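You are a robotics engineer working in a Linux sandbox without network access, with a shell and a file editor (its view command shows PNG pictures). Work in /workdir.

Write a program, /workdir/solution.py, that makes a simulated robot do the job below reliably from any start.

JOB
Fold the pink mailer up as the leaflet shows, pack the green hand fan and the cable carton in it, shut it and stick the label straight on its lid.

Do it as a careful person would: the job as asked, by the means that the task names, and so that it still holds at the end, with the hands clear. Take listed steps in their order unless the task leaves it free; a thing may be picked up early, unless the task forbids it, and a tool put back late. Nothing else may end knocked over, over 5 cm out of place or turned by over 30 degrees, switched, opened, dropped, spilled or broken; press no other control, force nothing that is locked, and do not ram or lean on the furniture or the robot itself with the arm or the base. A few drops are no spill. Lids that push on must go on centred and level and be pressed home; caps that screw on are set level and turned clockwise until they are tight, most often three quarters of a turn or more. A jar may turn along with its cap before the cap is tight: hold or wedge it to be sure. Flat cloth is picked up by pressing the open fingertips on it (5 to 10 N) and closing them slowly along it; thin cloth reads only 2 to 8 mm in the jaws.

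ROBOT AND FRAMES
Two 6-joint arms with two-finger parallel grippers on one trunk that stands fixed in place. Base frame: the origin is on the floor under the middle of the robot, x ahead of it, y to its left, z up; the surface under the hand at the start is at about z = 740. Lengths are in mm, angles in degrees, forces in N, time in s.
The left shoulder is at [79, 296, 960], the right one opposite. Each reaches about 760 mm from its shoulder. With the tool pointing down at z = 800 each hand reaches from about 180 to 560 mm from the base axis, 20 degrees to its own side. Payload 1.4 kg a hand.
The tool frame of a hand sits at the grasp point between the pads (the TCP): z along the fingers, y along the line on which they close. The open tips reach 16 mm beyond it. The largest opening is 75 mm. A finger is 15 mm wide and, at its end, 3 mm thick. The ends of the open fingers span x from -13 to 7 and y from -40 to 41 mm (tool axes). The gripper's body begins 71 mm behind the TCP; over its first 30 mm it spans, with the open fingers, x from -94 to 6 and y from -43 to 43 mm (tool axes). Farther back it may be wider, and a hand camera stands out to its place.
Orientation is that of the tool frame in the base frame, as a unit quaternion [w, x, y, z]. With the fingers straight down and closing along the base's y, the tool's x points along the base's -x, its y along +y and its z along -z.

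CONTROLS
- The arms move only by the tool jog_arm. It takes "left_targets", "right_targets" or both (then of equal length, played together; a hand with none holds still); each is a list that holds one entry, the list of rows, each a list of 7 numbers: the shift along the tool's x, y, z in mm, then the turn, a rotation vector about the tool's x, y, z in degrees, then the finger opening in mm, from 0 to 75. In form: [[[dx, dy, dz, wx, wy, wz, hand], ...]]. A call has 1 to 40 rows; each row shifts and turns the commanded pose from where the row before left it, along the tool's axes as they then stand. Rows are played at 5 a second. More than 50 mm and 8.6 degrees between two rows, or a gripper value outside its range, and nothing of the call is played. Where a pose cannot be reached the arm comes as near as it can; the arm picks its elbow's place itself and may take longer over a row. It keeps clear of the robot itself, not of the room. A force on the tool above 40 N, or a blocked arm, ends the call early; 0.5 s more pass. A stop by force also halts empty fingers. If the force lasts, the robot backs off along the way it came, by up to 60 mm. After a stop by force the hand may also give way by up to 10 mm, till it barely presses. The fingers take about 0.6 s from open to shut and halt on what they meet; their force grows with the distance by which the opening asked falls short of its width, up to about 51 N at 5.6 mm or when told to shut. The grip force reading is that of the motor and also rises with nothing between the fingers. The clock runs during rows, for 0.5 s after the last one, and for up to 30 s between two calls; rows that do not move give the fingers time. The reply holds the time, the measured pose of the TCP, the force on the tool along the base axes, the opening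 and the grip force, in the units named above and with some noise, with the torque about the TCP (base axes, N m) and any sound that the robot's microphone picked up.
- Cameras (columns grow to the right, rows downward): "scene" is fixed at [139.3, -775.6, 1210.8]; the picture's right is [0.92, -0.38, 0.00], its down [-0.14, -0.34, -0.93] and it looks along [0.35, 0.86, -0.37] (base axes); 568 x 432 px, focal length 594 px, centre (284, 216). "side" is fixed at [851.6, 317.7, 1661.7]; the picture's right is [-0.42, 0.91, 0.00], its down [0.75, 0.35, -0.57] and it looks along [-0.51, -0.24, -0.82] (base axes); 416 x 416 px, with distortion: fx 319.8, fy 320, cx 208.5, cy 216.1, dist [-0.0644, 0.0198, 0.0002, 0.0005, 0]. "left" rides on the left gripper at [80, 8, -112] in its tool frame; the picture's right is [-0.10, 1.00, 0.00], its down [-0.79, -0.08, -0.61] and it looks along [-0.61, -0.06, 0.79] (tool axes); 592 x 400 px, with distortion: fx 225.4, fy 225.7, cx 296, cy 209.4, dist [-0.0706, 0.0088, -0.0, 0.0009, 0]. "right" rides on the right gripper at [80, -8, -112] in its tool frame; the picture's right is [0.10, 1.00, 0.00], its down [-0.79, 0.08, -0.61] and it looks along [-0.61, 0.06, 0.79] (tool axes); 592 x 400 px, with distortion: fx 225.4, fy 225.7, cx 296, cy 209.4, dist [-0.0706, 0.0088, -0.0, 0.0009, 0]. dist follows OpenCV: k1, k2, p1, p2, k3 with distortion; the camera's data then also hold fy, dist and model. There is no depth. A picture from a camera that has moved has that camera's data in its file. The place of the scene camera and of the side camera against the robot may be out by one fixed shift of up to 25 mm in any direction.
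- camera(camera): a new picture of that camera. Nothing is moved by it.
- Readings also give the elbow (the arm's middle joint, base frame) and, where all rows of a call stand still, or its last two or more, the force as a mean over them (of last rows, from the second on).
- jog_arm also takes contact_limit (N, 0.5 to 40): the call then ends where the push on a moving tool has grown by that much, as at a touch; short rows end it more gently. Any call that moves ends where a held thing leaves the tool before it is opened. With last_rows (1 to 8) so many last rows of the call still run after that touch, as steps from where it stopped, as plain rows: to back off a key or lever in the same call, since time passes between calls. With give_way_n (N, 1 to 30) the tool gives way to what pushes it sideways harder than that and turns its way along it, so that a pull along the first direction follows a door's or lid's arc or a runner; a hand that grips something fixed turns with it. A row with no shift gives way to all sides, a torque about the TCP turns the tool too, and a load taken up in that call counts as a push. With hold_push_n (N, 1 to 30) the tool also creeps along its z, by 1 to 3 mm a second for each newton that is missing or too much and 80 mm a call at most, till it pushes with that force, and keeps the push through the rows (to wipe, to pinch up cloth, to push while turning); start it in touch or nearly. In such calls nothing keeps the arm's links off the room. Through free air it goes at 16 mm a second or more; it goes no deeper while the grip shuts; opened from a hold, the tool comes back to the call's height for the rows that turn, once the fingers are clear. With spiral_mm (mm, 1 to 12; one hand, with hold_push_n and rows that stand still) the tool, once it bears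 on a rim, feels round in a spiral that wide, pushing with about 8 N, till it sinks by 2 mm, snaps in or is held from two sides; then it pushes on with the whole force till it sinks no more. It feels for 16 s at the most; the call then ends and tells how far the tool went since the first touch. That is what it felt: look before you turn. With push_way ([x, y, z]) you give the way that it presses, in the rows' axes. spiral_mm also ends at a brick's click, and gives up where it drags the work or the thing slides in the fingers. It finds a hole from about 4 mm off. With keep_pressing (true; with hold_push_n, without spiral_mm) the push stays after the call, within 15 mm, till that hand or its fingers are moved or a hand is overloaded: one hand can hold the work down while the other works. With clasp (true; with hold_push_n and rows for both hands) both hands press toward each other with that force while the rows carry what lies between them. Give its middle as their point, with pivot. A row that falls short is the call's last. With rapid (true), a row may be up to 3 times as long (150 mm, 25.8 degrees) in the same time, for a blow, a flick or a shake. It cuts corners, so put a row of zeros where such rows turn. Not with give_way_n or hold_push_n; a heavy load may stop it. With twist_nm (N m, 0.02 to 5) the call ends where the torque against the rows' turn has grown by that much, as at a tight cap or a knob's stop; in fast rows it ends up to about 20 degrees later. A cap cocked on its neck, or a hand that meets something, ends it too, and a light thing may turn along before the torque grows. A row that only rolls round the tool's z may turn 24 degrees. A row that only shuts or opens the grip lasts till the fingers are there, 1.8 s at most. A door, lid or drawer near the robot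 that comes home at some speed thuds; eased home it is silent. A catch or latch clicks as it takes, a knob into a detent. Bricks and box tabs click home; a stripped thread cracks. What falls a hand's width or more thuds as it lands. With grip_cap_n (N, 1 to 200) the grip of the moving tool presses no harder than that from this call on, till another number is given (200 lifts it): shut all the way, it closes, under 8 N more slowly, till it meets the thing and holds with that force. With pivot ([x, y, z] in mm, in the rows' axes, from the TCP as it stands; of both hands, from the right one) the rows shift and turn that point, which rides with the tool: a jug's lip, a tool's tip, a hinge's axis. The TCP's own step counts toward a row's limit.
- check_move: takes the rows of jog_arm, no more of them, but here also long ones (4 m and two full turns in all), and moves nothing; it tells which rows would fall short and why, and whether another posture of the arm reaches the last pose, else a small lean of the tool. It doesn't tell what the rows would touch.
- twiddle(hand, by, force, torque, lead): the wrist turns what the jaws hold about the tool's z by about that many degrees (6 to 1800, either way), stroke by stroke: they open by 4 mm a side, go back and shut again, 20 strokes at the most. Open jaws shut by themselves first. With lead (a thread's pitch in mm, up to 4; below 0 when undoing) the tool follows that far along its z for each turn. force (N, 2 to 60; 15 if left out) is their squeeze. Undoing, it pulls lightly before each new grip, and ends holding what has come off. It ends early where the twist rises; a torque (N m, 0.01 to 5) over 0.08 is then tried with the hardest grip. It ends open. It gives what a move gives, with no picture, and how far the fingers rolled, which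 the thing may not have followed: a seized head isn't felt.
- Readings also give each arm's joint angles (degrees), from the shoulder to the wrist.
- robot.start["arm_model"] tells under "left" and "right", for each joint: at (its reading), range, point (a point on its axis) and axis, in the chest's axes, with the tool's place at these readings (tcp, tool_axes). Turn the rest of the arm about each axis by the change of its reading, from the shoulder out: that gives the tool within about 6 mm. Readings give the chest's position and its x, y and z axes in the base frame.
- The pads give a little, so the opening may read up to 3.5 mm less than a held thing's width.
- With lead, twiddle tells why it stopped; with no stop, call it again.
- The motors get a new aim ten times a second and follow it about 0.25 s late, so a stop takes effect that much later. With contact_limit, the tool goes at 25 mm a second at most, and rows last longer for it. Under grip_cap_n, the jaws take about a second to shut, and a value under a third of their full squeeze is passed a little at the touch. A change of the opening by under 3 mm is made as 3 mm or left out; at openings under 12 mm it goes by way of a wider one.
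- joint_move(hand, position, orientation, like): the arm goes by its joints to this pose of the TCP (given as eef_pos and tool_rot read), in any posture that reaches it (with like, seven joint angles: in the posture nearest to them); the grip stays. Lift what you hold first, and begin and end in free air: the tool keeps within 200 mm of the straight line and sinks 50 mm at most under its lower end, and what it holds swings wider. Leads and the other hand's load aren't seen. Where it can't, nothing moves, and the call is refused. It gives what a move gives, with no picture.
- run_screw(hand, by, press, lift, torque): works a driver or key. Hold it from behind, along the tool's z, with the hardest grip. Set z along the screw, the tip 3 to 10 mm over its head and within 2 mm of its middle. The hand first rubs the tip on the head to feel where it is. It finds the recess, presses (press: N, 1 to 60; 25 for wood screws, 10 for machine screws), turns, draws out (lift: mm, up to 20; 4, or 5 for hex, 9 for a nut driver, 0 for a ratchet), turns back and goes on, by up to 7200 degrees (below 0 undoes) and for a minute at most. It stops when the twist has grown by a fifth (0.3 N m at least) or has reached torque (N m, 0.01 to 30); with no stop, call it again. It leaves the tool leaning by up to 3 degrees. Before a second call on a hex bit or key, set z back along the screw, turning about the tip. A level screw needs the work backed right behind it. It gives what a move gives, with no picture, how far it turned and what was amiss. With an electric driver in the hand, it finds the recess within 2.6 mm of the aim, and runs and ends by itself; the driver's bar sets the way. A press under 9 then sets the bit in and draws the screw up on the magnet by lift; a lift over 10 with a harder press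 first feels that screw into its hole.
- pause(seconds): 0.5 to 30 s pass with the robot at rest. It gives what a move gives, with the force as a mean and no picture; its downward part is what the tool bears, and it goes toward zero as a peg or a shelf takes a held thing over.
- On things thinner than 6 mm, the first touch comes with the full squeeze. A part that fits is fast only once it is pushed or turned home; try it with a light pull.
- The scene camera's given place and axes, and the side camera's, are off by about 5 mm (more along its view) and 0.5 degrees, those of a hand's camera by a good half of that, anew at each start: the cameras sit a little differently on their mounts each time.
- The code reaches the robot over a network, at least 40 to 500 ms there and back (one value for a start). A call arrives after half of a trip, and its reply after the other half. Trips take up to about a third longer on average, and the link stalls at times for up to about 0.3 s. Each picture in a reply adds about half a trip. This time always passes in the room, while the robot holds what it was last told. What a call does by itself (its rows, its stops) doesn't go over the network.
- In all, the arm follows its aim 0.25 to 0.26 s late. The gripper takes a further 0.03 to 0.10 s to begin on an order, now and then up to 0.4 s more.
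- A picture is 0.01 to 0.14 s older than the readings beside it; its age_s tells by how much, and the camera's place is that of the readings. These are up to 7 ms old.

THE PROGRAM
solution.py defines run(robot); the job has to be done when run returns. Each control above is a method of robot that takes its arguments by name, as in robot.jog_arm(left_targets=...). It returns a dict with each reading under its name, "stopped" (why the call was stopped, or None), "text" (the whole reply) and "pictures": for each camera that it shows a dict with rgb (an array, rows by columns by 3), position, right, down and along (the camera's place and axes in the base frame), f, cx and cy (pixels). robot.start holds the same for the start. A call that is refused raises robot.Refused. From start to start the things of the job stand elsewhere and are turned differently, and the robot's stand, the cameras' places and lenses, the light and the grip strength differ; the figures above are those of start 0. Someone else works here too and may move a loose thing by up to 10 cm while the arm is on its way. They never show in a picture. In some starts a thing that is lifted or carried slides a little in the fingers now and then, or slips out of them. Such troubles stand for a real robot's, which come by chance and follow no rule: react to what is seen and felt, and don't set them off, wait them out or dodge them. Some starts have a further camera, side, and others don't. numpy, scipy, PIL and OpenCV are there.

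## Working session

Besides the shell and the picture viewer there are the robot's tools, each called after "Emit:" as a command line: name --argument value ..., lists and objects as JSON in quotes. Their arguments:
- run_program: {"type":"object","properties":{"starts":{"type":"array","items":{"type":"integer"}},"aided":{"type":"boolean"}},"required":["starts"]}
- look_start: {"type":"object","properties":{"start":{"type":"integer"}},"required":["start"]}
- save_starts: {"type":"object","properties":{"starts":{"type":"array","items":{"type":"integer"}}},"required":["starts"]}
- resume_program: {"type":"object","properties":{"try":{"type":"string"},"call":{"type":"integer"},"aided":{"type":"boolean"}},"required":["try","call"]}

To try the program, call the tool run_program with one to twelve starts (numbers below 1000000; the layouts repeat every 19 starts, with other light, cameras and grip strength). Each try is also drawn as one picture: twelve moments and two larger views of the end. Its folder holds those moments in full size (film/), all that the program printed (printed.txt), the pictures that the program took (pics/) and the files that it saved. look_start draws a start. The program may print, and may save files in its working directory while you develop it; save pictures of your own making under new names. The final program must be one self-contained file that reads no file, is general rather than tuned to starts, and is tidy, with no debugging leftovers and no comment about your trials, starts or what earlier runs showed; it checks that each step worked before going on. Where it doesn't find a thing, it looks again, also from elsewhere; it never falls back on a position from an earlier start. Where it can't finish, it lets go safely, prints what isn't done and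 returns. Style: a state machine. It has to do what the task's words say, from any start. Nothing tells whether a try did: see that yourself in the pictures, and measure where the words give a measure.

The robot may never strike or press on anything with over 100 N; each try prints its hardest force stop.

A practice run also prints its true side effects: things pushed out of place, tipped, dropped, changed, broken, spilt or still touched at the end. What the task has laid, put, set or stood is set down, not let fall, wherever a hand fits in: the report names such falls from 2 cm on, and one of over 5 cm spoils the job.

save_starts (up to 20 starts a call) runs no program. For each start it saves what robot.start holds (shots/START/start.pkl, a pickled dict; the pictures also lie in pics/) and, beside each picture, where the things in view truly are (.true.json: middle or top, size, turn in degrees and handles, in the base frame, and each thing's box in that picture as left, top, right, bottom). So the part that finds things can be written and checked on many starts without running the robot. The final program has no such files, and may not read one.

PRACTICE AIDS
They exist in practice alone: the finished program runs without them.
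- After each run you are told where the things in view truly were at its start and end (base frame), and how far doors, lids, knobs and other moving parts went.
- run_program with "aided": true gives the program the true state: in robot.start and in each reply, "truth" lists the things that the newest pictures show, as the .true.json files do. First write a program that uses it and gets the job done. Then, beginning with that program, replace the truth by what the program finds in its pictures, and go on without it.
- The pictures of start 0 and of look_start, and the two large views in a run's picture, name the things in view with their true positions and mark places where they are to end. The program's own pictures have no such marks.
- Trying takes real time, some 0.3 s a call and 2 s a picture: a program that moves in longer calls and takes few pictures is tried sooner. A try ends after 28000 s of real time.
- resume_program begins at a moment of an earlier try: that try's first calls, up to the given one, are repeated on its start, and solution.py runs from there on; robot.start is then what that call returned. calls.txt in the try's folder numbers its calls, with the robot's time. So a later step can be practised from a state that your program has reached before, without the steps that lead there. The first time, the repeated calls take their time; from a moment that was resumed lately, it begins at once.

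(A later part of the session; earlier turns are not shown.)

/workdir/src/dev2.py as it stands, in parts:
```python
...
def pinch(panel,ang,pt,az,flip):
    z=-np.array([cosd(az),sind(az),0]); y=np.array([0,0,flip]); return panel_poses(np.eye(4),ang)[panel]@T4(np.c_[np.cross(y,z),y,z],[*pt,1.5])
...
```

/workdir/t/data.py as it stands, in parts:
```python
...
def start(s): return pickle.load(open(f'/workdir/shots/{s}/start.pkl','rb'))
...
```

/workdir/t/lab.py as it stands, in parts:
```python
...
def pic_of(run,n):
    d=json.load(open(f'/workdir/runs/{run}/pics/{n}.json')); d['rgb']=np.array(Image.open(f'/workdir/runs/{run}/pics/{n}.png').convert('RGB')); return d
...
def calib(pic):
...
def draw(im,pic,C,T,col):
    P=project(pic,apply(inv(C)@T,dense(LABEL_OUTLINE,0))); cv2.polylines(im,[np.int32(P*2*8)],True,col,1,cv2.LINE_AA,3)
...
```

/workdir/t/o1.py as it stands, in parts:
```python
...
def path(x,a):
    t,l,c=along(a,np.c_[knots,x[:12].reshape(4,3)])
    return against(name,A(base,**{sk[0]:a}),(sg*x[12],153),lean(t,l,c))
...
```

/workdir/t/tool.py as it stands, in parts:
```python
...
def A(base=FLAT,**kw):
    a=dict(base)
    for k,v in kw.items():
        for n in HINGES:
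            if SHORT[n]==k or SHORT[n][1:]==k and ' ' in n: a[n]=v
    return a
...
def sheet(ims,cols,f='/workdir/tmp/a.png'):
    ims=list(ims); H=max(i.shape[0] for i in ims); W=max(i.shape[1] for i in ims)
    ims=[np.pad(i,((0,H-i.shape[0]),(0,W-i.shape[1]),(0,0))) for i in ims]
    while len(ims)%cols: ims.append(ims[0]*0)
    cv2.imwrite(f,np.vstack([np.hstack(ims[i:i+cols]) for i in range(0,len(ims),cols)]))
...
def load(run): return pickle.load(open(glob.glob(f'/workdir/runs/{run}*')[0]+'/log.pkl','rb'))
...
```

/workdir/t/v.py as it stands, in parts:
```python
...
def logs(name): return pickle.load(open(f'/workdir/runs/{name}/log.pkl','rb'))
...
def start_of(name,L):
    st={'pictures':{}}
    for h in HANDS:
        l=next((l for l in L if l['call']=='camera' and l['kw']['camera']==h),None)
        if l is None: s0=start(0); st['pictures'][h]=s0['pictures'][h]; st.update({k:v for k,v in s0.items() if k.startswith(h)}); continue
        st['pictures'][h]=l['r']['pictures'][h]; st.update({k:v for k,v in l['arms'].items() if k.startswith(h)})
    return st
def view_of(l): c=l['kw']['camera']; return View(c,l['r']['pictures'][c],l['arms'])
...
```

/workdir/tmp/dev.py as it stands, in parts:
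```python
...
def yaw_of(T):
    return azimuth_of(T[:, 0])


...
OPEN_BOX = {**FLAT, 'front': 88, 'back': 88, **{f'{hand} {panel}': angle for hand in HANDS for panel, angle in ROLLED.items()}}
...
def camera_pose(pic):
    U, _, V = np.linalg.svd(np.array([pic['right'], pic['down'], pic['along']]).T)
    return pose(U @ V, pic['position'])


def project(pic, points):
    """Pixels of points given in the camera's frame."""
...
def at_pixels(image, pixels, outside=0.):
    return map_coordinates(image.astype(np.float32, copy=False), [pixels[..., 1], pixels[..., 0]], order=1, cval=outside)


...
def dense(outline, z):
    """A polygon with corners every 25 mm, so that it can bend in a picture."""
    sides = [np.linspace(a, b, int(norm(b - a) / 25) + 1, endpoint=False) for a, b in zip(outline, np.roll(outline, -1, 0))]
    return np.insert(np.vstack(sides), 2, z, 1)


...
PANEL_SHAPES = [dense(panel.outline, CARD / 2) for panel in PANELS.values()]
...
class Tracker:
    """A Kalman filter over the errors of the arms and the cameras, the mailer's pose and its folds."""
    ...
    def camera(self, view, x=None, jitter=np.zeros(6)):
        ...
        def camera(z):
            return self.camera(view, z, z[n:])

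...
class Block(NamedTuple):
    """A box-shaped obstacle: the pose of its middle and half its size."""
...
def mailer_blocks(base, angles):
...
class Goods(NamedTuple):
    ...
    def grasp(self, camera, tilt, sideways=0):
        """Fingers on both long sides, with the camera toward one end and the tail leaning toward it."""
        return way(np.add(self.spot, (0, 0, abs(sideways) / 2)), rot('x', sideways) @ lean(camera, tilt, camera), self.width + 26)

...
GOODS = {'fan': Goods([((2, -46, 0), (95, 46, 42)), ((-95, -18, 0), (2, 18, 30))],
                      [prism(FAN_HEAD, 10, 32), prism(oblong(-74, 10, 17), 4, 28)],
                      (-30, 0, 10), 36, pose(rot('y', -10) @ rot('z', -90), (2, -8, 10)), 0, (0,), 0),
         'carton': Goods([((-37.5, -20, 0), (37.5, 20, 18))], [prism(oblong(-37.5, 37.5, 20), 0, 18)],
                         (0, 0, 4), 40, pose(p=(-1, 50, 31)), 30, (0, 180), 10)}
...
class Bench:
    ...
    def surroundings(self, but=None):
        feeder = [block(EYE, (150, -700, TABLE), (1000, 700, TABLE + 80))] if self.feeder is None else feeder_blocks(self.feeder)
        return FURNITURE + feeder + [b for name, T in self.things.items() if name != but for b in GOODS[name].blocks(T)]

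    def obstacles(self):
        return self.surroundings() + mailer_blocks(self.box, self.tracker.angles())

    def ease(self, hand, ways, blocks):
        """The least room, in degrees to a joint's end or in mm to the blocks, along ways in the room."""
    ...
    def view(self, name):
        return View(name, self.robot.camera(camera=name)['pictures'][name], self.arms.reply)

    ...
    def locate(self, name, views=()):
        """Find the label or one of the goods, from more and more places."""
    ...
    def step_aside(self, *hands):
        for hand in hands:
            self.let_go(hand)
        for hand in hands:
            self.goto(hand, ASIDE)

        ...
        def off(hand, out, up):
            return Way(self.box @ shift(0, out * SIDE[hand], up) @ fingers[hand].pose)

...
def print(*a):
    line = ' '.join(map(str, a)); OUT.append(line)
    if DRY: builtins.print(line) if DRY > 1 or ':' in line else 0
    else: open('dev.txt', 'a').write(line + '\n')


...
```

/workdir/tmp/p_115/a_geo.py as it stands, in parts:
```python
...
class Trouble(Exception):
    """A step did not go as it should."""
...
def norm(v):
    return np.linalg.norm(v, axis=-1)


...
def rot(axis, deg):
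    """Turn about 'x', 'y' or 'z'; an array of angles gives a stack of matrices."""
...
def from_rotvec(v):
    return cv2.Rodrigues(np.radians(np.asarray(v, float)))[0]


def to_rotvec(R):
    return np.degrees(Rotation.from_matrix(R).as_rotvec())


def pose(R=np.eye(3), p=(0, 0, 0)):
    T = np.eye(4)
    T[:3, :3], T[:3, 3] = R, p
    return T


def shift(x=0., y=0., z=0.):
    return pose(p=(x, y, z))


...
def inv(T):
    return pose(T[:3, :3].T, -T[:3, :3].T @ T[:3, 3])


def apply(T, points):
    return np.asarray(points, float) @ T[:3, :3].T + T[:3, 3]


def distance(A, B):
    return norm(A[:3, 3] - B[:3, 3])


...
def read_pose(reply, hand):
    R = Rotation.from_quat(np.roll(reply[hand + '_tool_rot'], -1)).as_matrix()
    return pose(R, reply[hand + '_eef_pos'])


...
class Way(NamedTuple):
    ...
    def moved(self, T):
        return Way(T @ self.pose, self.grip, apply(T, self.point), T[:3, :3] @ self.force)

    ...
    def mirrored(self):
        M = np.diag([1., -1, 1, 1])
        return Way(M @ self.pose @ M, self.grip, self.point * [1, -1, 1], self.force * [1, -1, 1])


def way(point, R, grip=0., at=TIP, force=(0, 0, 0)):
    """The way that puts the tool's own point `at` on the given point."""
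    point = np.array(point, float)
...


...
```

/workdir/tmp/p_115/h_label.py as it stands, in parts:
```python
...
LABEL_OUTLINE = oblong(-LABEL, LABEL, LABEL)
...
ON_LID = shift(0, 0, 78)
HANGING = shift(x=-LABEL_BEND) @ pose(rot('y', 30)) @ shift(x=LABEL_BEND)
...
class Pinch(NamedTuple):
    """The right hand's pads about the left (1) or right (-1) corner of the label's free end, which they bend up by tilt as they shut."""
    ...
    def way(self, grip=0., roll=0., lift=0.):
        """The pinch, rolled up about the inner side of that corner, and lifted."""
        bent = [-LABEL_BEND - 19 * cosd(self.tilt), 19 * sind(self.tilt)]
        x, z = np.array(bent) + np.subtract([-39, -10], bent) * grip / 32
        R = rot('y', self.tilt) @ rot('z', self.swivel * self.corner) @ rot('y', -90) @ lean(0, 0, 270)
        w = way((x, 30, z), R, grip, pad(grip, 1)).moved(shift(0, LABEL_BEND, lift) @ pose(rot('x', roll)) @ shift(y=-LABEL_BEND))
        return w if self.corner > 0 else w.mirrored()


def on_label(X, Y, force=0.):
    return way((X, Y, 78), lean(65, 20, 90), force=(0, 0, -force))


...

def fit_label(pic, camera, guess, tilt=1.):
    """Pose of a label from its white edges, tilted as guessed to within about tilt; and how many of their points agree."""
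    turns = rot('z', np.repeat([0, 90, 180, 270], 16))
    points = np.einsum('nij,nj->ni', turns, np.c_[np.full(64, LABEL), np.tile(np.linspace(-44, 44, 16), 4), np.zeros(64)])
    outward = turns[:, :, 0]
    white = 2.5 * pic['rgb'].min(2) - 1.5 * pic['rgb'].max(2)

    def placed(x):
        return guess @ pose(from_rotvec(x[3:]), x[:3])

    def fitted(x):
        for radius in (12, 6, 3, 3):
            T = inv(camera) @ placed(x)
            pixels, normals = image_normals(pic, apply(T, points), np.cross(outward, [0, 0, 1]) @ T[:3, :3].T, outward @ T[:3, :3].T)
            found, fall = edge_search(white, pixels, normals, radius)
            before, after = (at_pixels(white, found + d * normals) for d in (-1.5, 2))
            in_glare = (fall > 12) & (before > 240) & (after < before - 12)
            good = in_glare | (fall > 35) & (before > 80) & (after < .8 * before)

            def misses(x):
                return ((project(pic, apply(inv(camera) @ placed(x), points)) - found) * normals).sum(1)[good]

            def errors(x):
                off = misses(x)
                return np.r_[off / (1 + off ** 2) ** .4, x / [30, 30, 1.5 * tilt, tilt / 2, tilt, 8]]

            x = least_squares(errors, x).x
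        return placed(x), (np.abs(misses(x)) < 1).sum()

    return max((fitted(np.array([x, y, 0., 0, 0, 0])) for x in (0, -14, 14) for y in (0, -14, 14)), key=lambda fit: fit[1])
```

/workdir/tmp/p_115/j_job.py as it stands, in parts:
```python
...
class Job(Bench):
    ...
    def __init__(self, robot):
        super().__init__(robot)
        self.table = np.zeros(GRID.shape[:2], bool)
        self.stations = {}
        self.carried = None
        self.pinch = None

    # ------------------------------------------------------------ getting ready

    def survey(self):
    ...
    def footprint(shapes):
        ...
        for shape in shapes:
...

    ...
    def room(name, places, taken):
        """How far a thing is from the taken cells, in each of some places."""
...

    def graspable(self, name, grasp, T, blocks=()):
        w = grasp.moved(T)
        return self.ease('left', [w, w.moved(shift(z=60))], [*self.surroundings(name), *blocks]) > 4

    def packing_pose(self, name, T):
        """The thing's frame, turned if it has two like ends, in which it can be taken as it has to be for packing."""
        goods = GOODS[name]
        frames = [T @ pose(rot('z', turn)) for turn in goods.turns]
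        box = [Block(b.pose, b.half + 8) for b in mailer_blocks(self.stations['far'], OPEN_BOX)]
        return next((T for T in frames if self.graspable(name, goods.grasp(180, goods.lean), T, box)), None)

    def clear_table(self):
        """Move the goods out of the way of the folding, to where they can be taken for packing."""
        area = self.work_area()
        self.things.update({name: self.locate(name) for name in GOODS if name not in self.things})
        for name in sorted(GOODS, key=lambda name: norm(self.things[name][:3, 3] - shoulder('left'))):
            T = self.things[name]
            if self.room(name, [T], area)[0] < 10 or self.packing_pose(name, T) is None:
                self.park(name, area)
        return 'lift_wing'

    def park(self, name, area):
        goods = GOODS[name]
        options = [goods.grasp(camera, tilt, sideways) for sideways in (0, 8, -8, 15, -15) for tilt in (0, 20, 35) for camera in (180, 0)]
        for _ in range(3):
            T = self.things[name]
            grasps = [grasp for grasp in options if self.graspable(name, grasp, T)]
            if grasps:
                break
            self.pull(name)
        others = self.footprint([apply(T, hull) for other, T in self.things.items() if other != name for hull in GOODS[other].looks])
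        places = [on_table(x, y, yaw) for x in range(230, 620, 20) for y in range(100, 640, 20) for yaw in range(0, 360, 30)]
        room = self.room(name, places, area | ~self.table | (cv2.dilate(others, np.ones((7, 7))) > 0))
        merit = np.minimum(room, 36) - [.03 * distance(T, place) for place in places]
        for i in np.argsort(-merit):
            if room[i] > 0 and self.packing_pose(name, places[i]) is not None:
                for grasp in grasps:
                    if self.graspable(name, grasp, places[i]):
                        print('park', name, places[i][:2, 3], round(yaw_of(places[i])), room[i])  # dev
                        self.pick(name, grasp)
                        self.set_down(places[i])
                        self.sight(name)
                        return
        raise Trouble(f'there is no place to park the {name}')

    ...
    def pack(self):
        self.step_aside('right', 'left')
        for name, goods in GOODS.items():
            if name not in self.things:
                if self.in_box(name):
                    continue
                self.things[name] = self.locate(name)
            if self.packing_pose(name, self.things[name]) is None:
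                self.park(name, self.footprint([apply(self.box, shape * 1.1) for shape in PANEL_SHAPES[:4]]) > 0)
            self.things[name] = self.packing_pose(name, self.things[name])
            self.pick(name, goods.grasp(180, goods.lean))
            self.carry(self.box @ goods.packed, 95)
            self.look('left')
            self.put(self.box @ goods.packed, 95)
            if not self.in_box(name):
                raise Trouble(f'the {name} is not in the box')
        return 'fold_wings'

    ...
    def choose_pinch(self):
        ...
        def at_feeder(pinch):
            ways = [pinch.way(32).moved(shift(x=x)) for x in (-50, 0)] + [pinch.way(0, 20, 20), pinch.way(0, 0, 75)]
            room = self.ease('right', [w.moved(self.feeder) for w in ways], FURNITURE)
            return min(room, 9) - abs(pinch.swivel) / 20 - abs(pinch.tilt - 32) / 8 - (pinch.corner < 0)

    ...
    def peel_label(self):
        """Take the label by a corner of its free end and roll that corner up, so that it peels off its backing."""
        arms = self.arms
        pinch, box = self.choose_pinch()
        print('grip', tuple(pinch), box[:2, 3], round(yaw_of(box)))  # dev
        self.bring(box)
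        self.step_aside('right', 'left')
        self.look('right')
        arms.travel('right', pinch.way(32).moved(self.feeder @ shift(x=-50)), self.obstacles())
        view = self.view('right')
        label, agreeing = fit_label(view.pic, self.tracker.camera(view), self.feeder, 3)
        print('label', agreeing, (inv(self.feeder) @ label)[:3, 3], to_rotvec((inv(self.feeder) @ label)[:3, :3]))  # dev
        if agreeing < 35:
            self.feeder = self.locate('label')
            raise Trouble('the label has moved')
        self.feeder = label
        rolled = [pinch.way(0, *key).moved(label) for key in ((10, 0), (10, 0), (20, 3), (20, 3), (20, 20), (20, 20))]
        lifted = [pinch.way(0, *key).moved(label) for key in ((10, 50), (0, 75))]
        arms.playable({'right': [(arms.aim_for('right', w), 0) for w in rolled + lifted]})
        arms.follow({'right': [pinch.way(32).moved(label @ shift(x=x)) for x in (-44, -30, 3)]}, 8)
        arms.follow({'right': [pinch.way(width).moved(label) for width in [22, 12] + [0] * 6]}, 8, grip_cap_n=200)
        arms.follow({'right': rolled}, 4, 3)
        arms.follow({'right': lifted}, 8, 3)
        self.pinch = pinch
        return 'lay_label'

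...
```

View /workdir/tmp/a.png

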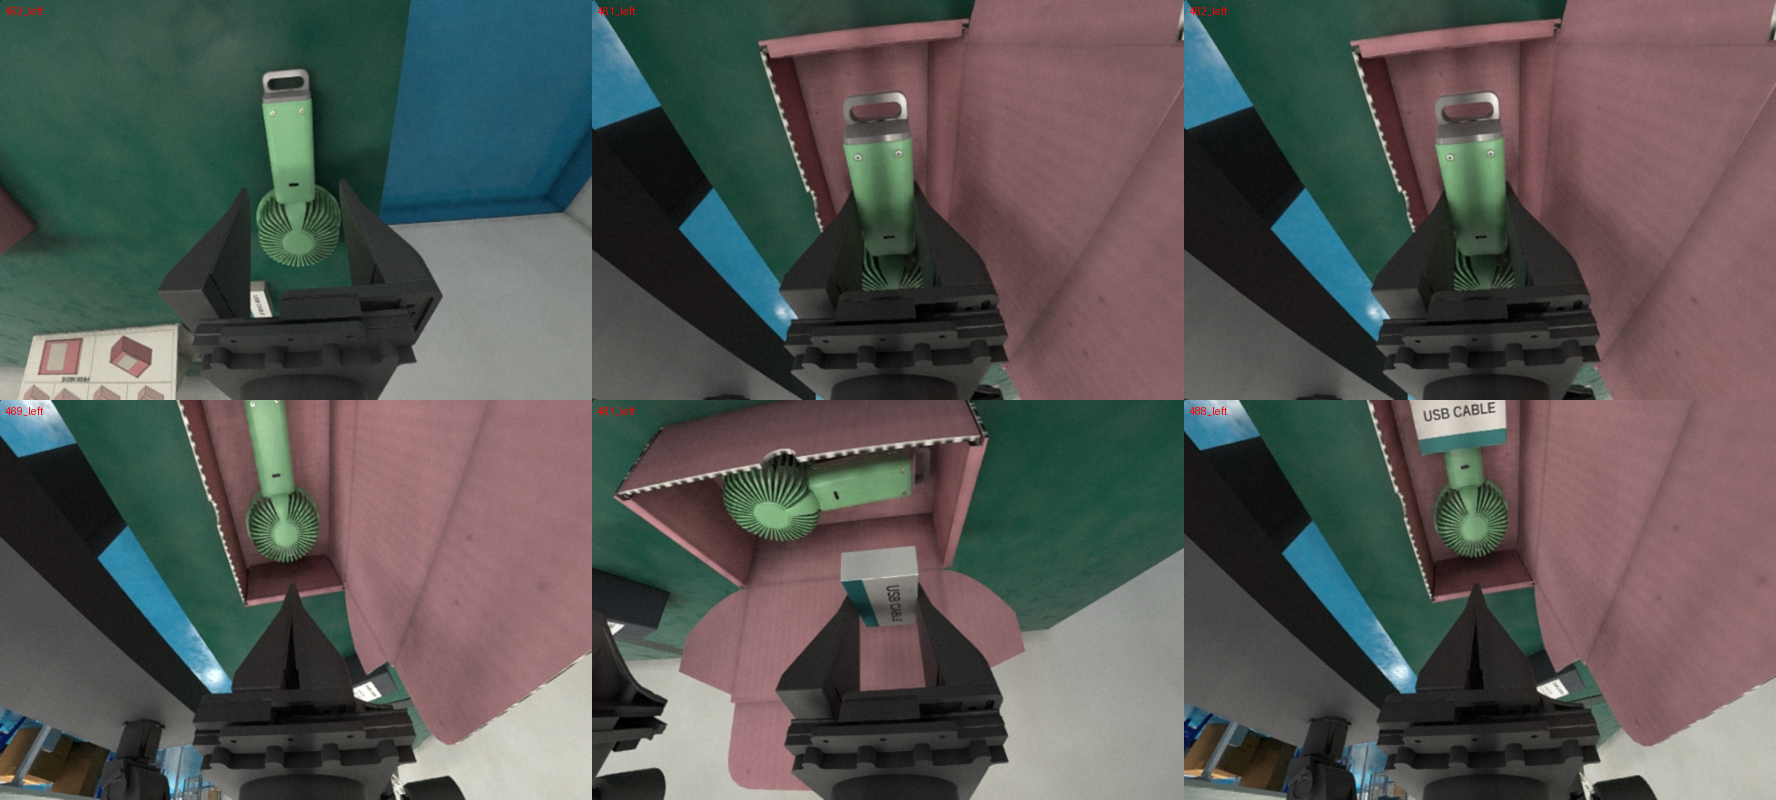

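```bash
cd /workdir; python3 - <<'E'
import re
def sub(f,a,b):
    s=open(f).read(); assert s.count(a)==1,(f,a,s.count(a)); open(f,'w').write(s.replace(a,b))
h='p/h_label.py'; j='p/j_job.py'
sub(h,'''        return w if self.corner > 0 else w.mirrored()
''','''        return w if self.corner > 0 else w.mirrored()

    def lookout(self):
        """In front of the free end, with the whole label in the camera's view."""
        return self.way(32).moved(shift(-50, -18 * self.corner))
''')
sub(h,'''def fit_label(pic, camera, guess, tilt=1.):
    """Pose of a label from its white edges, tilted as guessed to within about tilt; and how many of their points agree."""''',
'''def fit_label(pic, camera, guess, tilt=1., starts=(0, -14, 14)):
    """Pose of a label from its white edges, tilted as guessed to within about tilt; and how many of their points agree."""''')
sub(h,'for x in (0, -14, 14) for y in (0, -14, 14))','for x in starts for y in starts)')
sub(j,'ways = [pinch.way(32).moved(shift(x=x)) for x in (-50, 0)] + [pinch.way(0, 20, 20), pinch.way(0, 0, 75)]',
 'ways = [pinch.lookout(), *(pinch.way(32).moved(shift(x=x)) for x in (-50, 0)), pinch.way(0, 20, 20), pinch.way(0, 0, 75)]')
sub(j,"pinch.way(32).moved(self.feeder @ shift(x=-50)), self.obstacles())","pinch.lookout().moved(self.feeder), self.obstacles())")
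sub(j,"self.tracker.camera(view), self.feeder, 3)","self.tracker.camera(view), self.feeder, 2, (0,))")
sub(j,"""        if agreeing < 35:
            self.feeder = self.locate('label')
            raise Trouble('the label has moved')
        self.feeder = label
""","""        if agreeing < 35 or distance(label, self.feeder) > 20:
            self.feeder = self.locate('label')
            raise Trouble('the label has moved')
""")
sub(j,"""            self.pinch = None
            raise Trouble('the label is not in the hand')""","""            self.pinch = None
            self.step_aside('right', 'left')
            self.feeder = self.locate('label')
            raise Trouble('the label is not in the hand')""")
sub(j,'''    def graspable(self, name, grasp, T, blocks=()):
        w = grasp.moved(T)
        return self.ease('left', [w, w.moved(shift(z=60))], [*self.surroundings(name), *blocks]) > 4

    def packing_pose(self, name, T):
        """The thing's frame, turned if it has two like ends, in which it can be taken as it has to be for packing."""
        goods = GOODS[name]
        frames = [T @ pose(rot('z', turn)) for turn in goods.turns]
        box = [Block(b.pose, b.half + 8) for b in mailer_blocks(self.stations['far'], OPEN_BOX)]
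        return next((T for T in frames if self.graspable(name, goods.grasp(180, goods.lean), T, box)), None)
''','''    def graspable(self, name, grasp, T, blocks=(), margin=4):
        w = grasp.moved(T)
        return self.ease('left', [w, w.moved(shift(z=60))], [*self.surroundings(name), *blocks]) > margin

    def packing_pose(self, name, T, margin):
        """The thing's frame, turned if it has two like ends, in which it can be taken as it has to be for packing; or None."""
        goods = GOODS[name]
        frames = [T @ pose(rot('z', turn)) for turn in goods.turns]
        box = [Block(b.pose, b.half + 8) for b in mailer_blocks(self.stations['far'], OPEN_BOX)]
        return next((T for least in (8, margin) for T in frames if self.graspable(name, goods.grasp(180, goods.lean), T, box, least)), None)
''')
sub(j,"< 10 or self.packing_pose(name, T) is None:","< 10 or self.packing_pose(name, T, 4) is None:")
sub(j,"if room[i] > 0 and self.packing_pose(name, places[i]) is not None:","if room[i] > 0 and self.packing_pose(name, places[i], 6) is not None:")
sub(j,'''            if self.packing_pose(name, self.things[name]) is None:
                self.park(name, self.footprint([apply(self.box, shape * 1.1) for shape in PANEL_SHAPES[:4]]) > 0)
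            self.things[name] = self.packing_pose(name, self.things[name])
''','''            T = self.packing_pose(name, self.things[name], 1)
            if T is None:
                self.park(name, self.footprint([apply(self.box, shape * 1.1) for shape in PANEL_SHAPES[:4]]) > 0)
                return 'pack'
            self.things[name] = T
''')
sub('p/g_goods.py','(2, -8, 10)','(2, -10.5, 10)')
E
grep -n "def shift\|def distance" -A3 p/a_geo.py; cat b.sh f.sh; sed -n 70,100p t/dry.py; nproc; cat runs/115_start211/calls.txt | tail -3; ls runs/115_start211/pics | tail -12 | tr '\n' ' '
cat > t/lab6.py <<'E'
from lab import *
import glob
from multiprocessing import Pool
def get(f):
    name=f.split('/')[-2]; L=logs(name); out=[]
    for l in L:
        if l['call']=='camera' and l['stack'][-2:]==['peel_label','view']:
            v=view_of(l); t=Tracker(start_of(name,L)); t.x=l['x']; out.append((name,v.pic,t.camera(v),l['job']['feeder']))
    return out
def one(d):
    name,pic,C,G=d; T0,a0=fit_label(pic,C,G,3,(0,)); rng=np.random.default_rng(0); res=[]
    for tilt in (1,2,3):
        e=[]; A=[]
        for i in range(4):
            g=G@pose(from_rotvec(rng.normal(0,1.2,3)),rng.normal(0,3,3)); T,a=fit_label(pic,C,g,tilt,(0,)); e.append(norm(apply(inv(T0)@T,(-40,30,0))-(-40,30,0))); A.append(a)
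        res.append(f'{max(e):.1f}/{min(A)}')
    return f'{name} {a0} {(inv(G)@T0)[:3,3].round(1)} {to_rotvec((inv(G)@T0)[:3,:3]).round(1)} '+' '.join(res)
if __name__=='__main__':
    with Pool(2) as P:
        D=sum(P.map(get,sorted(glob.glob('/workdir/runs/111*/log.pkl'))),[])
        st=start(0); M=inv(read_pose(st,'right'))@camera_pose(st['pictures']['right'])
        pic=pic_of('115_start227','635_right'); C=camera_pose(pic); G=C@inv(M)@inv(Pinch(32,12,1).way(32).pose)@shift(x=50)
        D.append(('227',pic,C,fit_label(pic,C,G,3)[0]))
        print(*P.map(one,D),sep='\n')
E
sh b.sh 'GUARD=False'; cp solution.py tmp/dev.py; sh f.sh; cd t; time python3 lab6.py
```

```text
77:def shift(x=0., y=0., z=0.):
78-    return pose(p=(x, y, z))
79-
80-
--
101:def distance(A, B):
102-    return norm(A[:3, 3] - B[:3, 3])
103-
104-
# usage: sh b.sh 'python lines (RESUME=True; STOP="pack"; GUARD=False; def EXP(j): ...)' ; t/prep.py makes the snapshots
cd /workdir; if [ -f "$1" ]; then cp "$1" p/y_exp.py; else printf '\n%s\n' "$1" > p/y_exp.py; fi; cat p/[a-y]*_*.py > solution.py; python3 -c "exec(open('solution.py').read())"
cd /workdir; cat p/[a-k]*_*.py | grep -v '# dev$' > solution.py; python3 - <<'P'
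import ast,re
s=open('solution.py').read(); exec(s,{'__name__':'x'}); t=ast.parse(s)
names=[n.name for n in ast.walk(t) if isinstance(n,(ast.FunctionDef,ast.ClassDef))]+[x.id for n in ast.walk(t) if isinstance(n,ast.Assign) for tg in n.targets for x in ast.walk(tg) if isinstance(x,ast.Name)]+[a.asname or a.name for n in t.body if isinstance(n,(ast.Import,ast.ImportFrom)) for a in n.names]
print('unused:',sorted({n for n in names if len(re.findall(r'\b'+n+r'\b',s))<2}))
for f in ast.walk(t):
    if isinstance(f,ast.FunctionDef):
        st={x.id for x in ast.walk(f) if isinstance(x,ast.Name) and isinstance(x.ctx,ast.Store)}|{a.arg for a in f.args.args}; ld={x.id for x in ast.walk(f) if isinstance(x,ast.Name) and isinstance(x.ctx,ast.Load)}
        if st-ld-{'_','self'}: print(f.name,st-ld-{'_','self'})
print(len(s.split('\n')),'lines; longest',max(map(len,s.split('\n'))),'; prints',s.count('print('),'; dev' ,'dev' in s,'truth' in s,'open(' in s.replace('ears_open(',''))
P
J.survey=survey; RAND=int(os.environ.get('RAND',0)); drag=J.drag
def drag2(s,goal):
    drag(s,goal)
    if RAND: s.tracker.x[s.tracker.BOX]+=s.rng.uniform(-1,1,3)*[8,8,3]
J.drag=drag2
for N in eval('[%s]'%sys.argv[1]):
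    fake=Fake(N); worst.clear(); true.clear(); g['OUT'].clear(); print('---',N); j=g['run'](fake)
    print(' ',*[l for l in g['OUT'] if l.startswith(('park','edge','grip'))])
    for t,w in worst.items():
        bad=[f"{k} {v[0]:.0f} {' '.join(v[1:])}" for k,v in w.items() if v[0]<dict(lim=1,hand=5,plate=8,goods=6,feeder=8,q1=0,lean=-.5)[k]]
        if bad: print('  ',t,'; '.join(bad))
2
420 678.9 s check_move
421 681.9 s jog_arm
422 682.2 s camera
420_side.json 420_side.png 421_left.json 421_left.png 424_left.json 424_left.png 450_left.json 450_left.png 458_left.json 458_left.png 463_left.json 463_left.png unused: ['run']
2292 lines; longest 143 ; prints 8 ; dev False False False
111_start133 63 [-2.2  2.   1.9] [ 0.2 -1.2  1.6] 2.1/58 0.4/63 0.2/63
111_start134 63 [-0.4 -4.4  1.2] [ 0.1 -0.9 -0.7] 1.7/59 0.3/63 0.1/63
111_start136 62 [-1.9 -1.1  1.8] [-0.2 -0.5  0.9] 3.4/54 0.8/62 0.4/62
111_start137 64 [-6.7 -2.2  1.4] [ 0.1 -0.8  0.8] 1.7/58 5.5/51 0.1/64
111_start139 62 [-2.5 -5.3  0.2] [-0.  -0.7 -0.5] 1.2/56 0.2/62 0.1/62
111_start142 62 [ 0.4 -1.5  1.9] [-0.1 -0.6 -2.7] 3.1/56 0.8/62 0.4/62
111_start144 61 [-4.  -5.5  3.1] [ 0.  -0.7  2.8] 7.2/54 1.3/61 0.7/61
111_start147 64 [-0.7 -4.6  0.3] [ 0.1 -0.7  2.7] 1.9/54 0.3/64 0.1/64
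111_start148 63 [-0.6 -0.6  0.6] [-0.2 -0.7  0.6] 1.8/61 0.3/63 0.1/63
111_start149 62 [-2.5 -8.4  2.1] [ 0.  -1.2 -1.6] 1.1/54 0.2/62 0.1/62
111_start150 53 [-2.  -2.2  0.7] [-0.1 -0.9 -0.4] 2.7/50 17.7/45 0.3/53
111_start151 64 [-1.1 -1.   2. ] [-0.  -0.9  1.6] 1.8/63 0.3/64 0.1/64
227 46 [-0.4 -0.2  0.2] [-0.1  0.  -0. ] 12.6/43 16.4/44 10.0/45
real	0m5.757s
user	0m9.472s
sys	0m0.595s
```

```bash
cd /workdir; python3 - <<'E'
def sub(f,a,b):
    s=open(f).read(); assert s.count(a)==1,(f,a,s.count(a)); open(f,'w').write(s.replace(a,b))
h='p/h_label.py'; j='p/j_job.py'
sub(h,', starts=(0, -14, 14)):','):')
sub(h,'for x in starts for y in starts)','for x in (0, -14, 14) for y in (0, -14, 14))')
sub(j,"self.feeder, 2, (0,))","self.feeder, 3)")
sub(h,'''            good = in_glare | (fall > 35) & (before > 80) & (after < .8 * before)
''','''            in_print = np.max([at_pixels(white, found + d * normals) for d in range(4, 11)], 0) > before - 6
            good = (in_glare | (fall > 35) & (before > 80) & (after < .8 * before)) & ~in_print
''')
E
sh b.sh 'GUARD=False'; cp solution.py tmp/dev.py; sh f.sh; cat t/data.py | head -12; cd t
cat > lab7.py <<'E'
from lab import *
import glob, lab6
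from multiprocessing import Pool
g={'__name__':'o'}; exec(open('/workdir/tmp/final_115.py').read(),g); old=g['fit_label']
def one(d):
    name,pic,C,G=d; T0,a0=old(pic,C,G,3); rng=np.random.default_rng(0); res=[]
    for fit in (old,fit_label):
        e=[]; A=[]
        for i in range(4 if name!='227' else 12):
            g=G@pose(from_rotvec(rng.normal(0,1.2,3)),rng.normal(0,3,3)); T,a=fit(pic,C,g,3); e.append(norm(apply(inv(T0)@T,(-40,30,0))-(-40,30,0))); A.append(a)
        res.append(f'{max(e):.1f}/{min(A)}')
    return f'{name} {a0} '+' '.join(res)
def two(a):
    d,gain=a; pic=dict(d['pic']); held=d['kind']=='lay_label'; pic['rgb']=np.uint8(np.clip(pic['rgb']*gain,0,255)); G=d['G']@HANGING if held else d['G']
    (A,a),(B,b)=[f(pic,d['C'],G,4 if held else 1) for f in (old,fit_label)]; D=inv(A)@B
    return d['name'],d['kind'][:3],gain,a,b,round(norm(D[:2,3]),1),round(yaw_of(D),1)
if __name__=='__main__':
    st=start(0); M=inv(read_pose(st,'right'))@camera_pose(st['pictures']['right']); p0=st['pictures']['right']
    for co in (1,-1):
        for sw in (-24,0,12,18,24):
            P=project(p0,apply(inv(Pinch(32,sw,co).lookout().pose@M),dense(LABEL_OUTLINE,0))); print(co,sw,P.min(0).round(),P.max(0).round())
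    with Pool(2) as P:
        D=sum(P.map(lab6.get,sorted(glob.glob('/workdir/runs/111*/log.pkl'))),[])
        pic=pic_of('115_start227','635_right'); C=camera_pose(pic); G=C@inv(M)@inv(Pinch(32,12,1).way(32).pose)@shift(x=50)
        D.append(('227',pic,C,old(pic,C,G,3)[0]))
        print(*P.map(one,D),sep='\n')
        D=pickle.load(open('/workdir/tmp/labels.pkl','rb'))+pickle.load(open('/workdir/tmp/labels2.pkl','rb'))
        R=P.map(two,[(d,g) for d in D for g in (1,1.8)])
        print(len(R),np.mean([r[3]-r[4] for r in R]))
        for r in R:
            if r[3]-r[4]>5 or r[5]>1 or abs(r[6])>.7: print(*r)
E
time python3 lab7.py
```

```text
unused: ['run']
2293 lines; longest 143 ; prints 8 ; dev False False False
from tool import *
CHAIN=[('030',0,20),('038',21,44),('045',45,71),('048',72,106),('064',107,120),('067',121,146),('076',147,203),('077',204,225),('079',226,275),('083',276,334),('090',335,400)]
def chain_logs():
    out=[]
    for r,a,b in CHAIN:
        for l in load(r):
            if a<=l['n']<=b: l['run']=r; out.append(l)
    return out
def hand_pics(L):
    return [l for l in L if l['call']=='camera' and l['kw']['camera'] in HANDS]
if __name__=='__main__':
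    L=chain_logs(); H=hand_pics(L); print(len(H)); ims=[]
1 -24 [234.  98.] [284. 228.]
1 0 [231.  59.] [285. 207.]
1 12 [225.  30.] [284. 196.]
1 18 [221.  14.] [284. 191.]
1 24 [216.  -3.] [283. 185.]
-1 -24 [308.  20.] [401. 187.]
-1 0 [307.  75.] [373. 210.]
-1 12 [307.  90.] [363. 220.]
-1 18 [306.  96.] [359. 226.]
-1 24 [307. 101.] [356. 231.]
111_start133 63 0.3/63 0.2/63
111_start134 63 0.2/63 0.4/63
111_start136 62 0.2/62 0.4/62
111_start137 64 0.2/64 0.1/64
111_start139 62 0.2/62 0.1/62
111_start142 62 0.5/62 0.4/62
111_start144 61 0.6/61 0.7/61
111_start147 64 0.2/64 0.1/64
111_start148 63 0.2/63 0.2/63
111_start149 62 0.1/62 0.4/62
111_start150 53 0.7/52 14.0/43
111_start151 64 0.3/64 0.2/64
227 46 41.1/45 6.9/46
130 1.1153846153846154
103_start100 lay 1.8 44 36 0.1 -0.1
104_start100 lay 1.8 45 37 0.1 -0.0
104_start100 pre 1.8 24 21 23.8 0.1
105_start114 pre 1.8 21 18 5.6 0.1
105_start116 pre 1.8 39 38 16.9 -0.0
105_start119 pre 1.8 35 37 4.9 0.1
105_start121 pre 1.8 45 44 16.9 0.1
105_start122 lay 1.8 36 31 12.3 0.3
105_start122 pre 1.8 18 16 8.2 0.1
105_start124 lay 1.8 53 43 0.3 -0.4
105_start124 pre 1.8 38 35 16.3 -0.0
105_start128 pre 1.8 21 17 9.3 0.1
105_start128 pre 1.8 19 18 31.3 -0.1
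105_start128 pre 1.8 22 16 27.8 0.2
105_start128 pre 1.8 20 17 29.0 0.2
105_start129 lay 1.8 35 30 10.4 -0.2
105_start131 pre 1.8 41 40 16.5 -0.2
105_start132 pre 1.8 32 24 17.4 -0.2
111_start134 pre 1.8 38 32 16.6 -0.2
111_start149 pre 1.8 22 18 27.0 0.1
113_start160616_left lay 1.8 30 25 16.6 -1.3
113_start160650_left pre 1.8 18 16 16.0 0.1
113_start180637_left lay 1.8 20 18 33.0 2.5
113_start180681_left pre 1.8 17 16 9.5 -0.0
113_start180751_left pre 1.8 17 16 1.3 -0.0
real	1m7.133s
user	2m0.541s
sys	0m0.739s
```

```bash
cd /workdir; python3 - <<'E'
def sub(f,a,b):
    s=open(f).read(); assert s.count(a)==1,(f,a,s.count(a)); open(f,'w').write(s.replace(a,b))
h='p/h_label.py'; j='p/j_job.py'
sub(h,'''            in_print = np.max([at_pixels(white, found + d * normals) for d in range(4, 11)], 0) > before - 6
            good = (in_glare | (fall > 35) & (before > 80) & (after < .8 * before)) & ~in_print
''','''            good = in_glare | (fall > 35) & (before > 80) & (after < .8 * before)
''')
sub(h,"shift(-50, -18 * self.corner)","shift(-50, -20 * self.corner)")
E
sh b.sh 'GUARD=False'; cp solution.py tmp/dev.py; sh f.sh; cd t
cat > lab8.py <<'E'
from lab import *
import lab6
name,pic,C,G=lab6.get('/workdir/runs/111_start150/log.pkl')[0]
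T,a=fit_label(pic,C,G,3); im=cv2.resize(pic['rgb'][...,::-1].copy(),None,fx=2,fy=2); draw(im,pic,C,T,(0,0,255)); sheet([im],1)
E
python3 lab8.py; cd ..; (SOL=/workdir/tmp/dev.py RAND=200 python3 t/dry.py 0,2,4,6,8,10,12,14,16,18 > tmp/d1.txt 2>&1 &  SOL=/workdir/tmp/dev.py RAND=200 python3 t/dry.py 1,3,5,7,9,11,13,15,17 > tmp/d2.txt 2>&1; wait); cat tmp/d1.txt tmp/d2.txt | cut -c1-330
```

```text
unused: ['run']
2292 lines; longest 143 ; prints 8 ; dev False False False
--- 0
done press_label t=672 0 troubles
  edge 128.0 [array([320.,  10.]), array([320.,  10.]), array([371., 130.])] park fan [230. 460.] 90 42.666 park carton [530. 460.] -120 37.1888 grip (38, 0, 1) [364.4 137.9] -2
   fold_ears plate 4 r
   label_in_hand q1 -2 r; lean -1 r
   lay_label q1 -4 r; lean -1 r
   release_label q1 -4 r; lean -1 r
--- 2
done press_label t=663 0 troubles
  edge 116.0 [array([320.,  10.]), array([320.,  10.]), array([371.,  70.])] park fan [230. 400.] 90 43.8176 park carton [530. 400.] -120 37.1888 grip (32, 0, 1) [363.6  63.5] 0
   pick plate -3 l
   put plate 6 l
--- 4
done press_label t=684 0 troubles
  edge 152.0 [array([320.,  10.]), array([320.,  10.]), array([371.,  40.])] park carton [250. 440.] 90 38.3404 park fan [490. 440.] -30 36.6832 grip (32, 0, 1) [378.1  43.3] 1
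   drag q1 -2 l
--- 6
done press_label t=706 0 troubles
  edge 272.0 [array([320.,  10.]), array([382.,  10.]), array([371.,  10.])] park carton [590. 380.] -30 36.0372 park fan [430. 460.] 0 26.74 grip (32, -18, 1) [375.1  10.4] 0
   pull q1 -12 l
--- 8
done press_label t=669 0 troubles
  edge 168.0 [array([320.,  10.]), array([320.,  10.]), array([371.,  50.])] park fan [270. 460.] 60 45.9804 park carton [550. 380.] -150 36.6832 grip (32, 0, 1) [365.3  56.8] -1
--- 10
done press_label t=713 0 troubles
  edge 272.0 [array([320.,  10.]), array([382.,  10.]), array([371.,  10.])] park fan [510. 420.] -30 42.02 park carton [350. 440.] 180 22.92 grip (32, -18, 1) [376.   12.2] 0
   pick q1 -2 l
   pull q1 -17 l; lean -2 l
   drag plate 6 r
   hold plate 2 r
   lift_edge q1 -2 l; lean -1 l
   seat_tabs plate 7 r
   release_label plate 0 r
--- 12
done press_label t=693 0 troubles
  edge 148.0 [array([320.,  10.]), array([320.,  10.]), array([371.,  60.])] park fan [230. 400.] 90 34.38 park carton [530. 400.] 0 38.2 grip (32, -18, 1) [371.  60.] 12
   crease_front_wall plate 7 l
--- 14
done press_label t=685 0 troubles
  edge 116.0 [array([320.,  10.]), array([320.,  10.]), array([371.,  40.])] park fan [250. 440.] 60 42.02 park carton [510. 400.] -90 38.2 grip (32, -6, 1) [365.   47.5] -1
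   drag q1 -1 r
--- 16
done press_label t=679 0 troubles
  edge 132.0 [array([320.,  10.]), array([320.,  10.]), array([371.,  40.])] park carton [230. 380.] -90 41.5144 park fan [550. 420.] 60 41.5144 grip (32, -18, 1) [371.9  37.2] 2
   put lean -1 l
--- 18
done press_label t=674 0 troubles
  edge 180.0 [array([320.,  10.]), array([320.,  10.]), array([371., 130.])] park fan [270. 520.] 90 38.2 park carton [550. 460.] -150 36.6832 grip (32, 6, 1) [376.6 128.9] 0
   roll_side feeder 6 r
--- 1
done press_label t=667 0 troubles
  edge 168.0 [array([320.,  10.]), array([320.,  10.]), array([371., 110.])] park carton [230. 400.] 90 38.2 park fan [530. 480.] 60 26.2344 grip (38, -6, 1) [370.4 102.5] -1
   pick plate -2 l
--- 3
done press_label t=688 0 troubles
  edge 168.0 [array([320.,  10.]), array([320.,  10.]), array([371.,  80.])] park fan [510. 520.] 0 38.2 park carton [330. 520.] 30 36.6832 grip (32, 0, -1) [401.  80.] 20
   pick lean -1 l
   put lean -1 l
--- 5
done press_label t=730 0 troubles
  edge 264.0 [array([320.,  10.]), array([374.,  10.]), array([371.,  10.])] park fan [490. 420.] 120 42.1604 park carton [610. 440.] 0 38.3404 grip (32, 0, 1) [365.3   7.7] -1
   lift_edge lean -1 l
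--- 7
done press_label t=678 0 troubles
  edge 68.0 [array([320.,  10.]), array([320.,  10.]), array([371.,  10.])] park fan [490. 380.] 90 20.7572 park carton [610. 400.] -120 36.6832 grip (32, 0, 1) [378.3  14.3] 2
--- 9
done press_label t=670 0 troubles
  edge 136.0 [array([320.,  10.]), array([320.,  10.]), array([371.,  70.])] park fan [290. 480.] 60 38.3404 park carton [510. 420.] -90 41.5144 grip (32, 6, -1) [401.  70.] 20
--- 11
done press_label t=675 0 troubles
  edge 172.0 [array([320.,  10.]), array([320.,  10.]), array([371.,  10.])] park fan [410. 460.] 0 36.6832 park carton [610. 380.] 0 47.4972 grip (32, 0, -1) [371.  10.] 20
--- 13
done press_label t=670 0 troubles
  edge 144.0 [array([320.,  10.]), array([320.,  10.]), array([371.,  20.])] park fan [550. 420.] 0 38.2 park carton [230. 360.] 90 38.3404 grip (32, 0, 1) [363.5  24. ] 1
--- 15
done press_label t=675 0 troubles
  edge 220.0 [array([320.,  10.]), array([330.,  10.]), array([371.,  10.])] park carton [510. 380.] -90 38.2 park fan [310. 420.] 30 7.64 grip (32, 0, 1) [368.3  11. ] -2
   hold plate -7 r
   let_go plate 3 r
   roll_side plate 5 r
   seat_tabs plate -2 r
--- 17
done press_label t=703 0 troubles
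  edge 232.0 [array([320.,  10.]), array([342.,  10.]), array([371., 130.])] park fan [510. 520.] 90 38.2 park carton [370. 580.] 180 42.02 grip (38, 0, 1) [370.1 128.2] -3
   pick q1 -5 l; lean -1 l
   lay_label lean -1 r
   release_label lean -1 r
```

View /workdir/tmp/a.png

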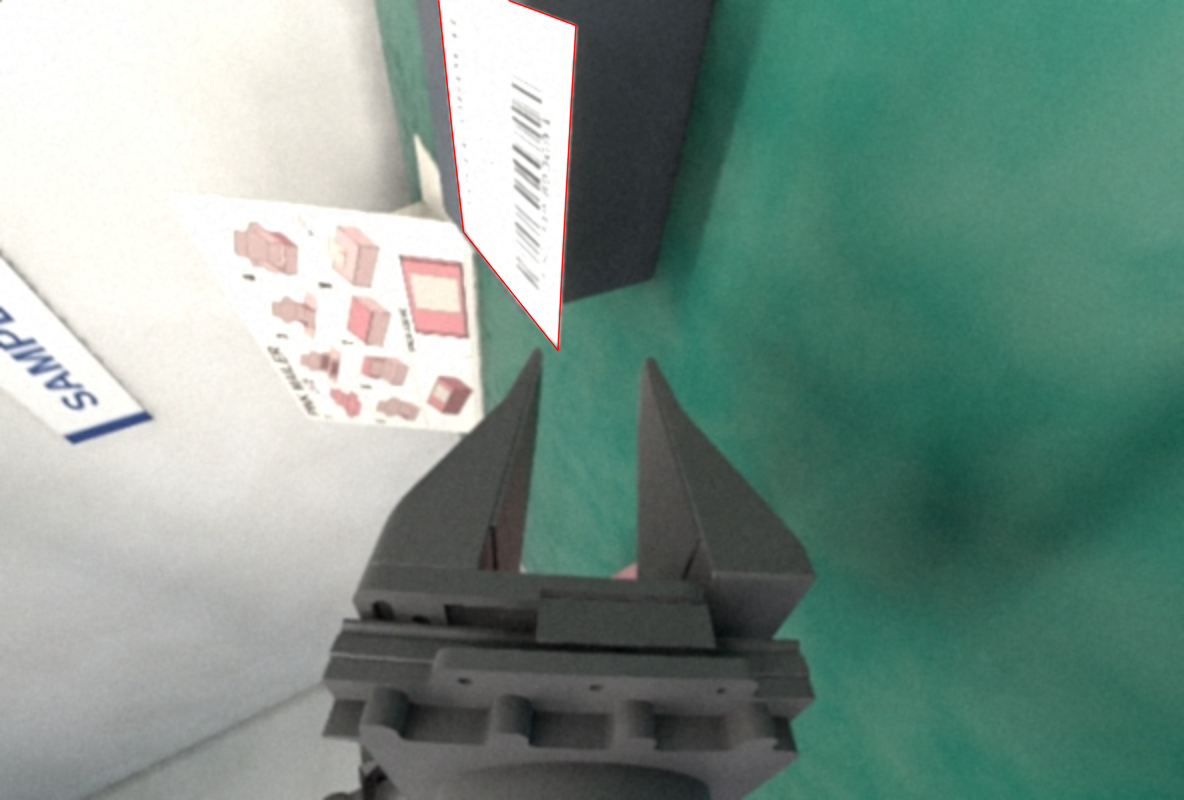

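```bash
cd /workdir; python3 - <<'E'
def sub(f,a,b):
    s=open(f).read(); assert s.count(a)==1,(f,a,s.count(a)); open(f,'w').write(s.replace(a,b))
sub('p/h_label.py',"shift(-50, -20 * self.corner)","shift(-50, -self.corner * max(12 + .8 * self.swivel * self.corner, 0))")
E
sh b.sh 'GUARD=False'; cp solution.py tmp/dev.py; sh f.sh; cd t; cat > lab9.py <<'E'
from lab import *
import glob
st=start(0); M=inv(read_pose(st,'right'))@camera_pose(st['pictures']['right']); p0=st['pictures']['right']
for co in (1,-1):
    for sw in (-30,-18,0,12,24):
        P=project(p0,apply(inv(Pinch(32,sw,co).lookout().pose@M),dense(LABEL_OUTLINE,0))); print(co,sw,P.min(0).round(),P.max(0).round())
ims=[]
for f in sorted(glob.glob('/workdir/runs/115_start180/pics/*_left.png'))[-4:]+sorted(glob.glob('/workdir/runs/115_start180/pics/*_right.png'))[-1:]+sorted(glob.glob('/workdir/runs/115_start180/pics/*_scene.png'))[-1:]:
    n=os.path.basename(f)[:-4]; pic=pic_of('115_start180',n); v,t,fit=calib(pic); C=t.camera(v); G=t.box()@ON_LID; T,a=fit_label(pic,C,G); off=inv(G)@T
    print(n,fit,a,off[:3,3].round(1),round(yaw_of(off),1)); im=cv2.resize(pic['rgb'][...,::-1].copy(),None,fx=2,fy=2); draw(im,pic,C,T,(0,0,255)); ims.append(cv2.resize(im,(592,400)))
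sheet(ims,3)
E
python3 lab9.py; grep -n "OVER_LID =\|AWAY =\|ASIDE =" ../p/*.py
```

```text
unused: ['run']
2292 lines; longest 143 ; prints 8 ; dev False False False
1 -30 [233.  80.] [286. 211.]
1 -18 [235.  63.] [287. 203.]
1 0 [230.  52.] [285. 202.]
1 12 [225.  35.] [284. 199.]
1 24 [219.  19.] [282. 193.]
-1 -30 [306.  33.] [399. 191.]
-1 -18 [307.  46.] [388. 199.]
-1 0 [308.  68.] [374. 204.]
-1 12 [309.  64.] [366. 204.]
-1 24 [309.  76.] [358. 209.]
814_left [143 164] 32 [-14.2 -44.6   0.4] 1.8
819_left [ 36 131] 0 [0. 0. 0.] 0.0
830_left [ 36 131] 0 [0. 0. 0.] 0.0
848_left [116 157] 32 [  9.6 -44.1   0.3] 0.4
847_right [203 220] 64 [-0.5 -3.  -1.5] 0.9
845_scene [321 329] 64 [-1.6 -3.3 -0.2] 1.3
../p/f_ways.py:131:ASIDE = way((0, 200, 120), lean(90, 20, 180))
../p/f_ways.py:132:AWAY = way((40, 250, 140), lean(90, 20, 135))
../p/f_ways.py:134:OVER_LID = way((30, -30, 165), lean(110, 12, 80))
```

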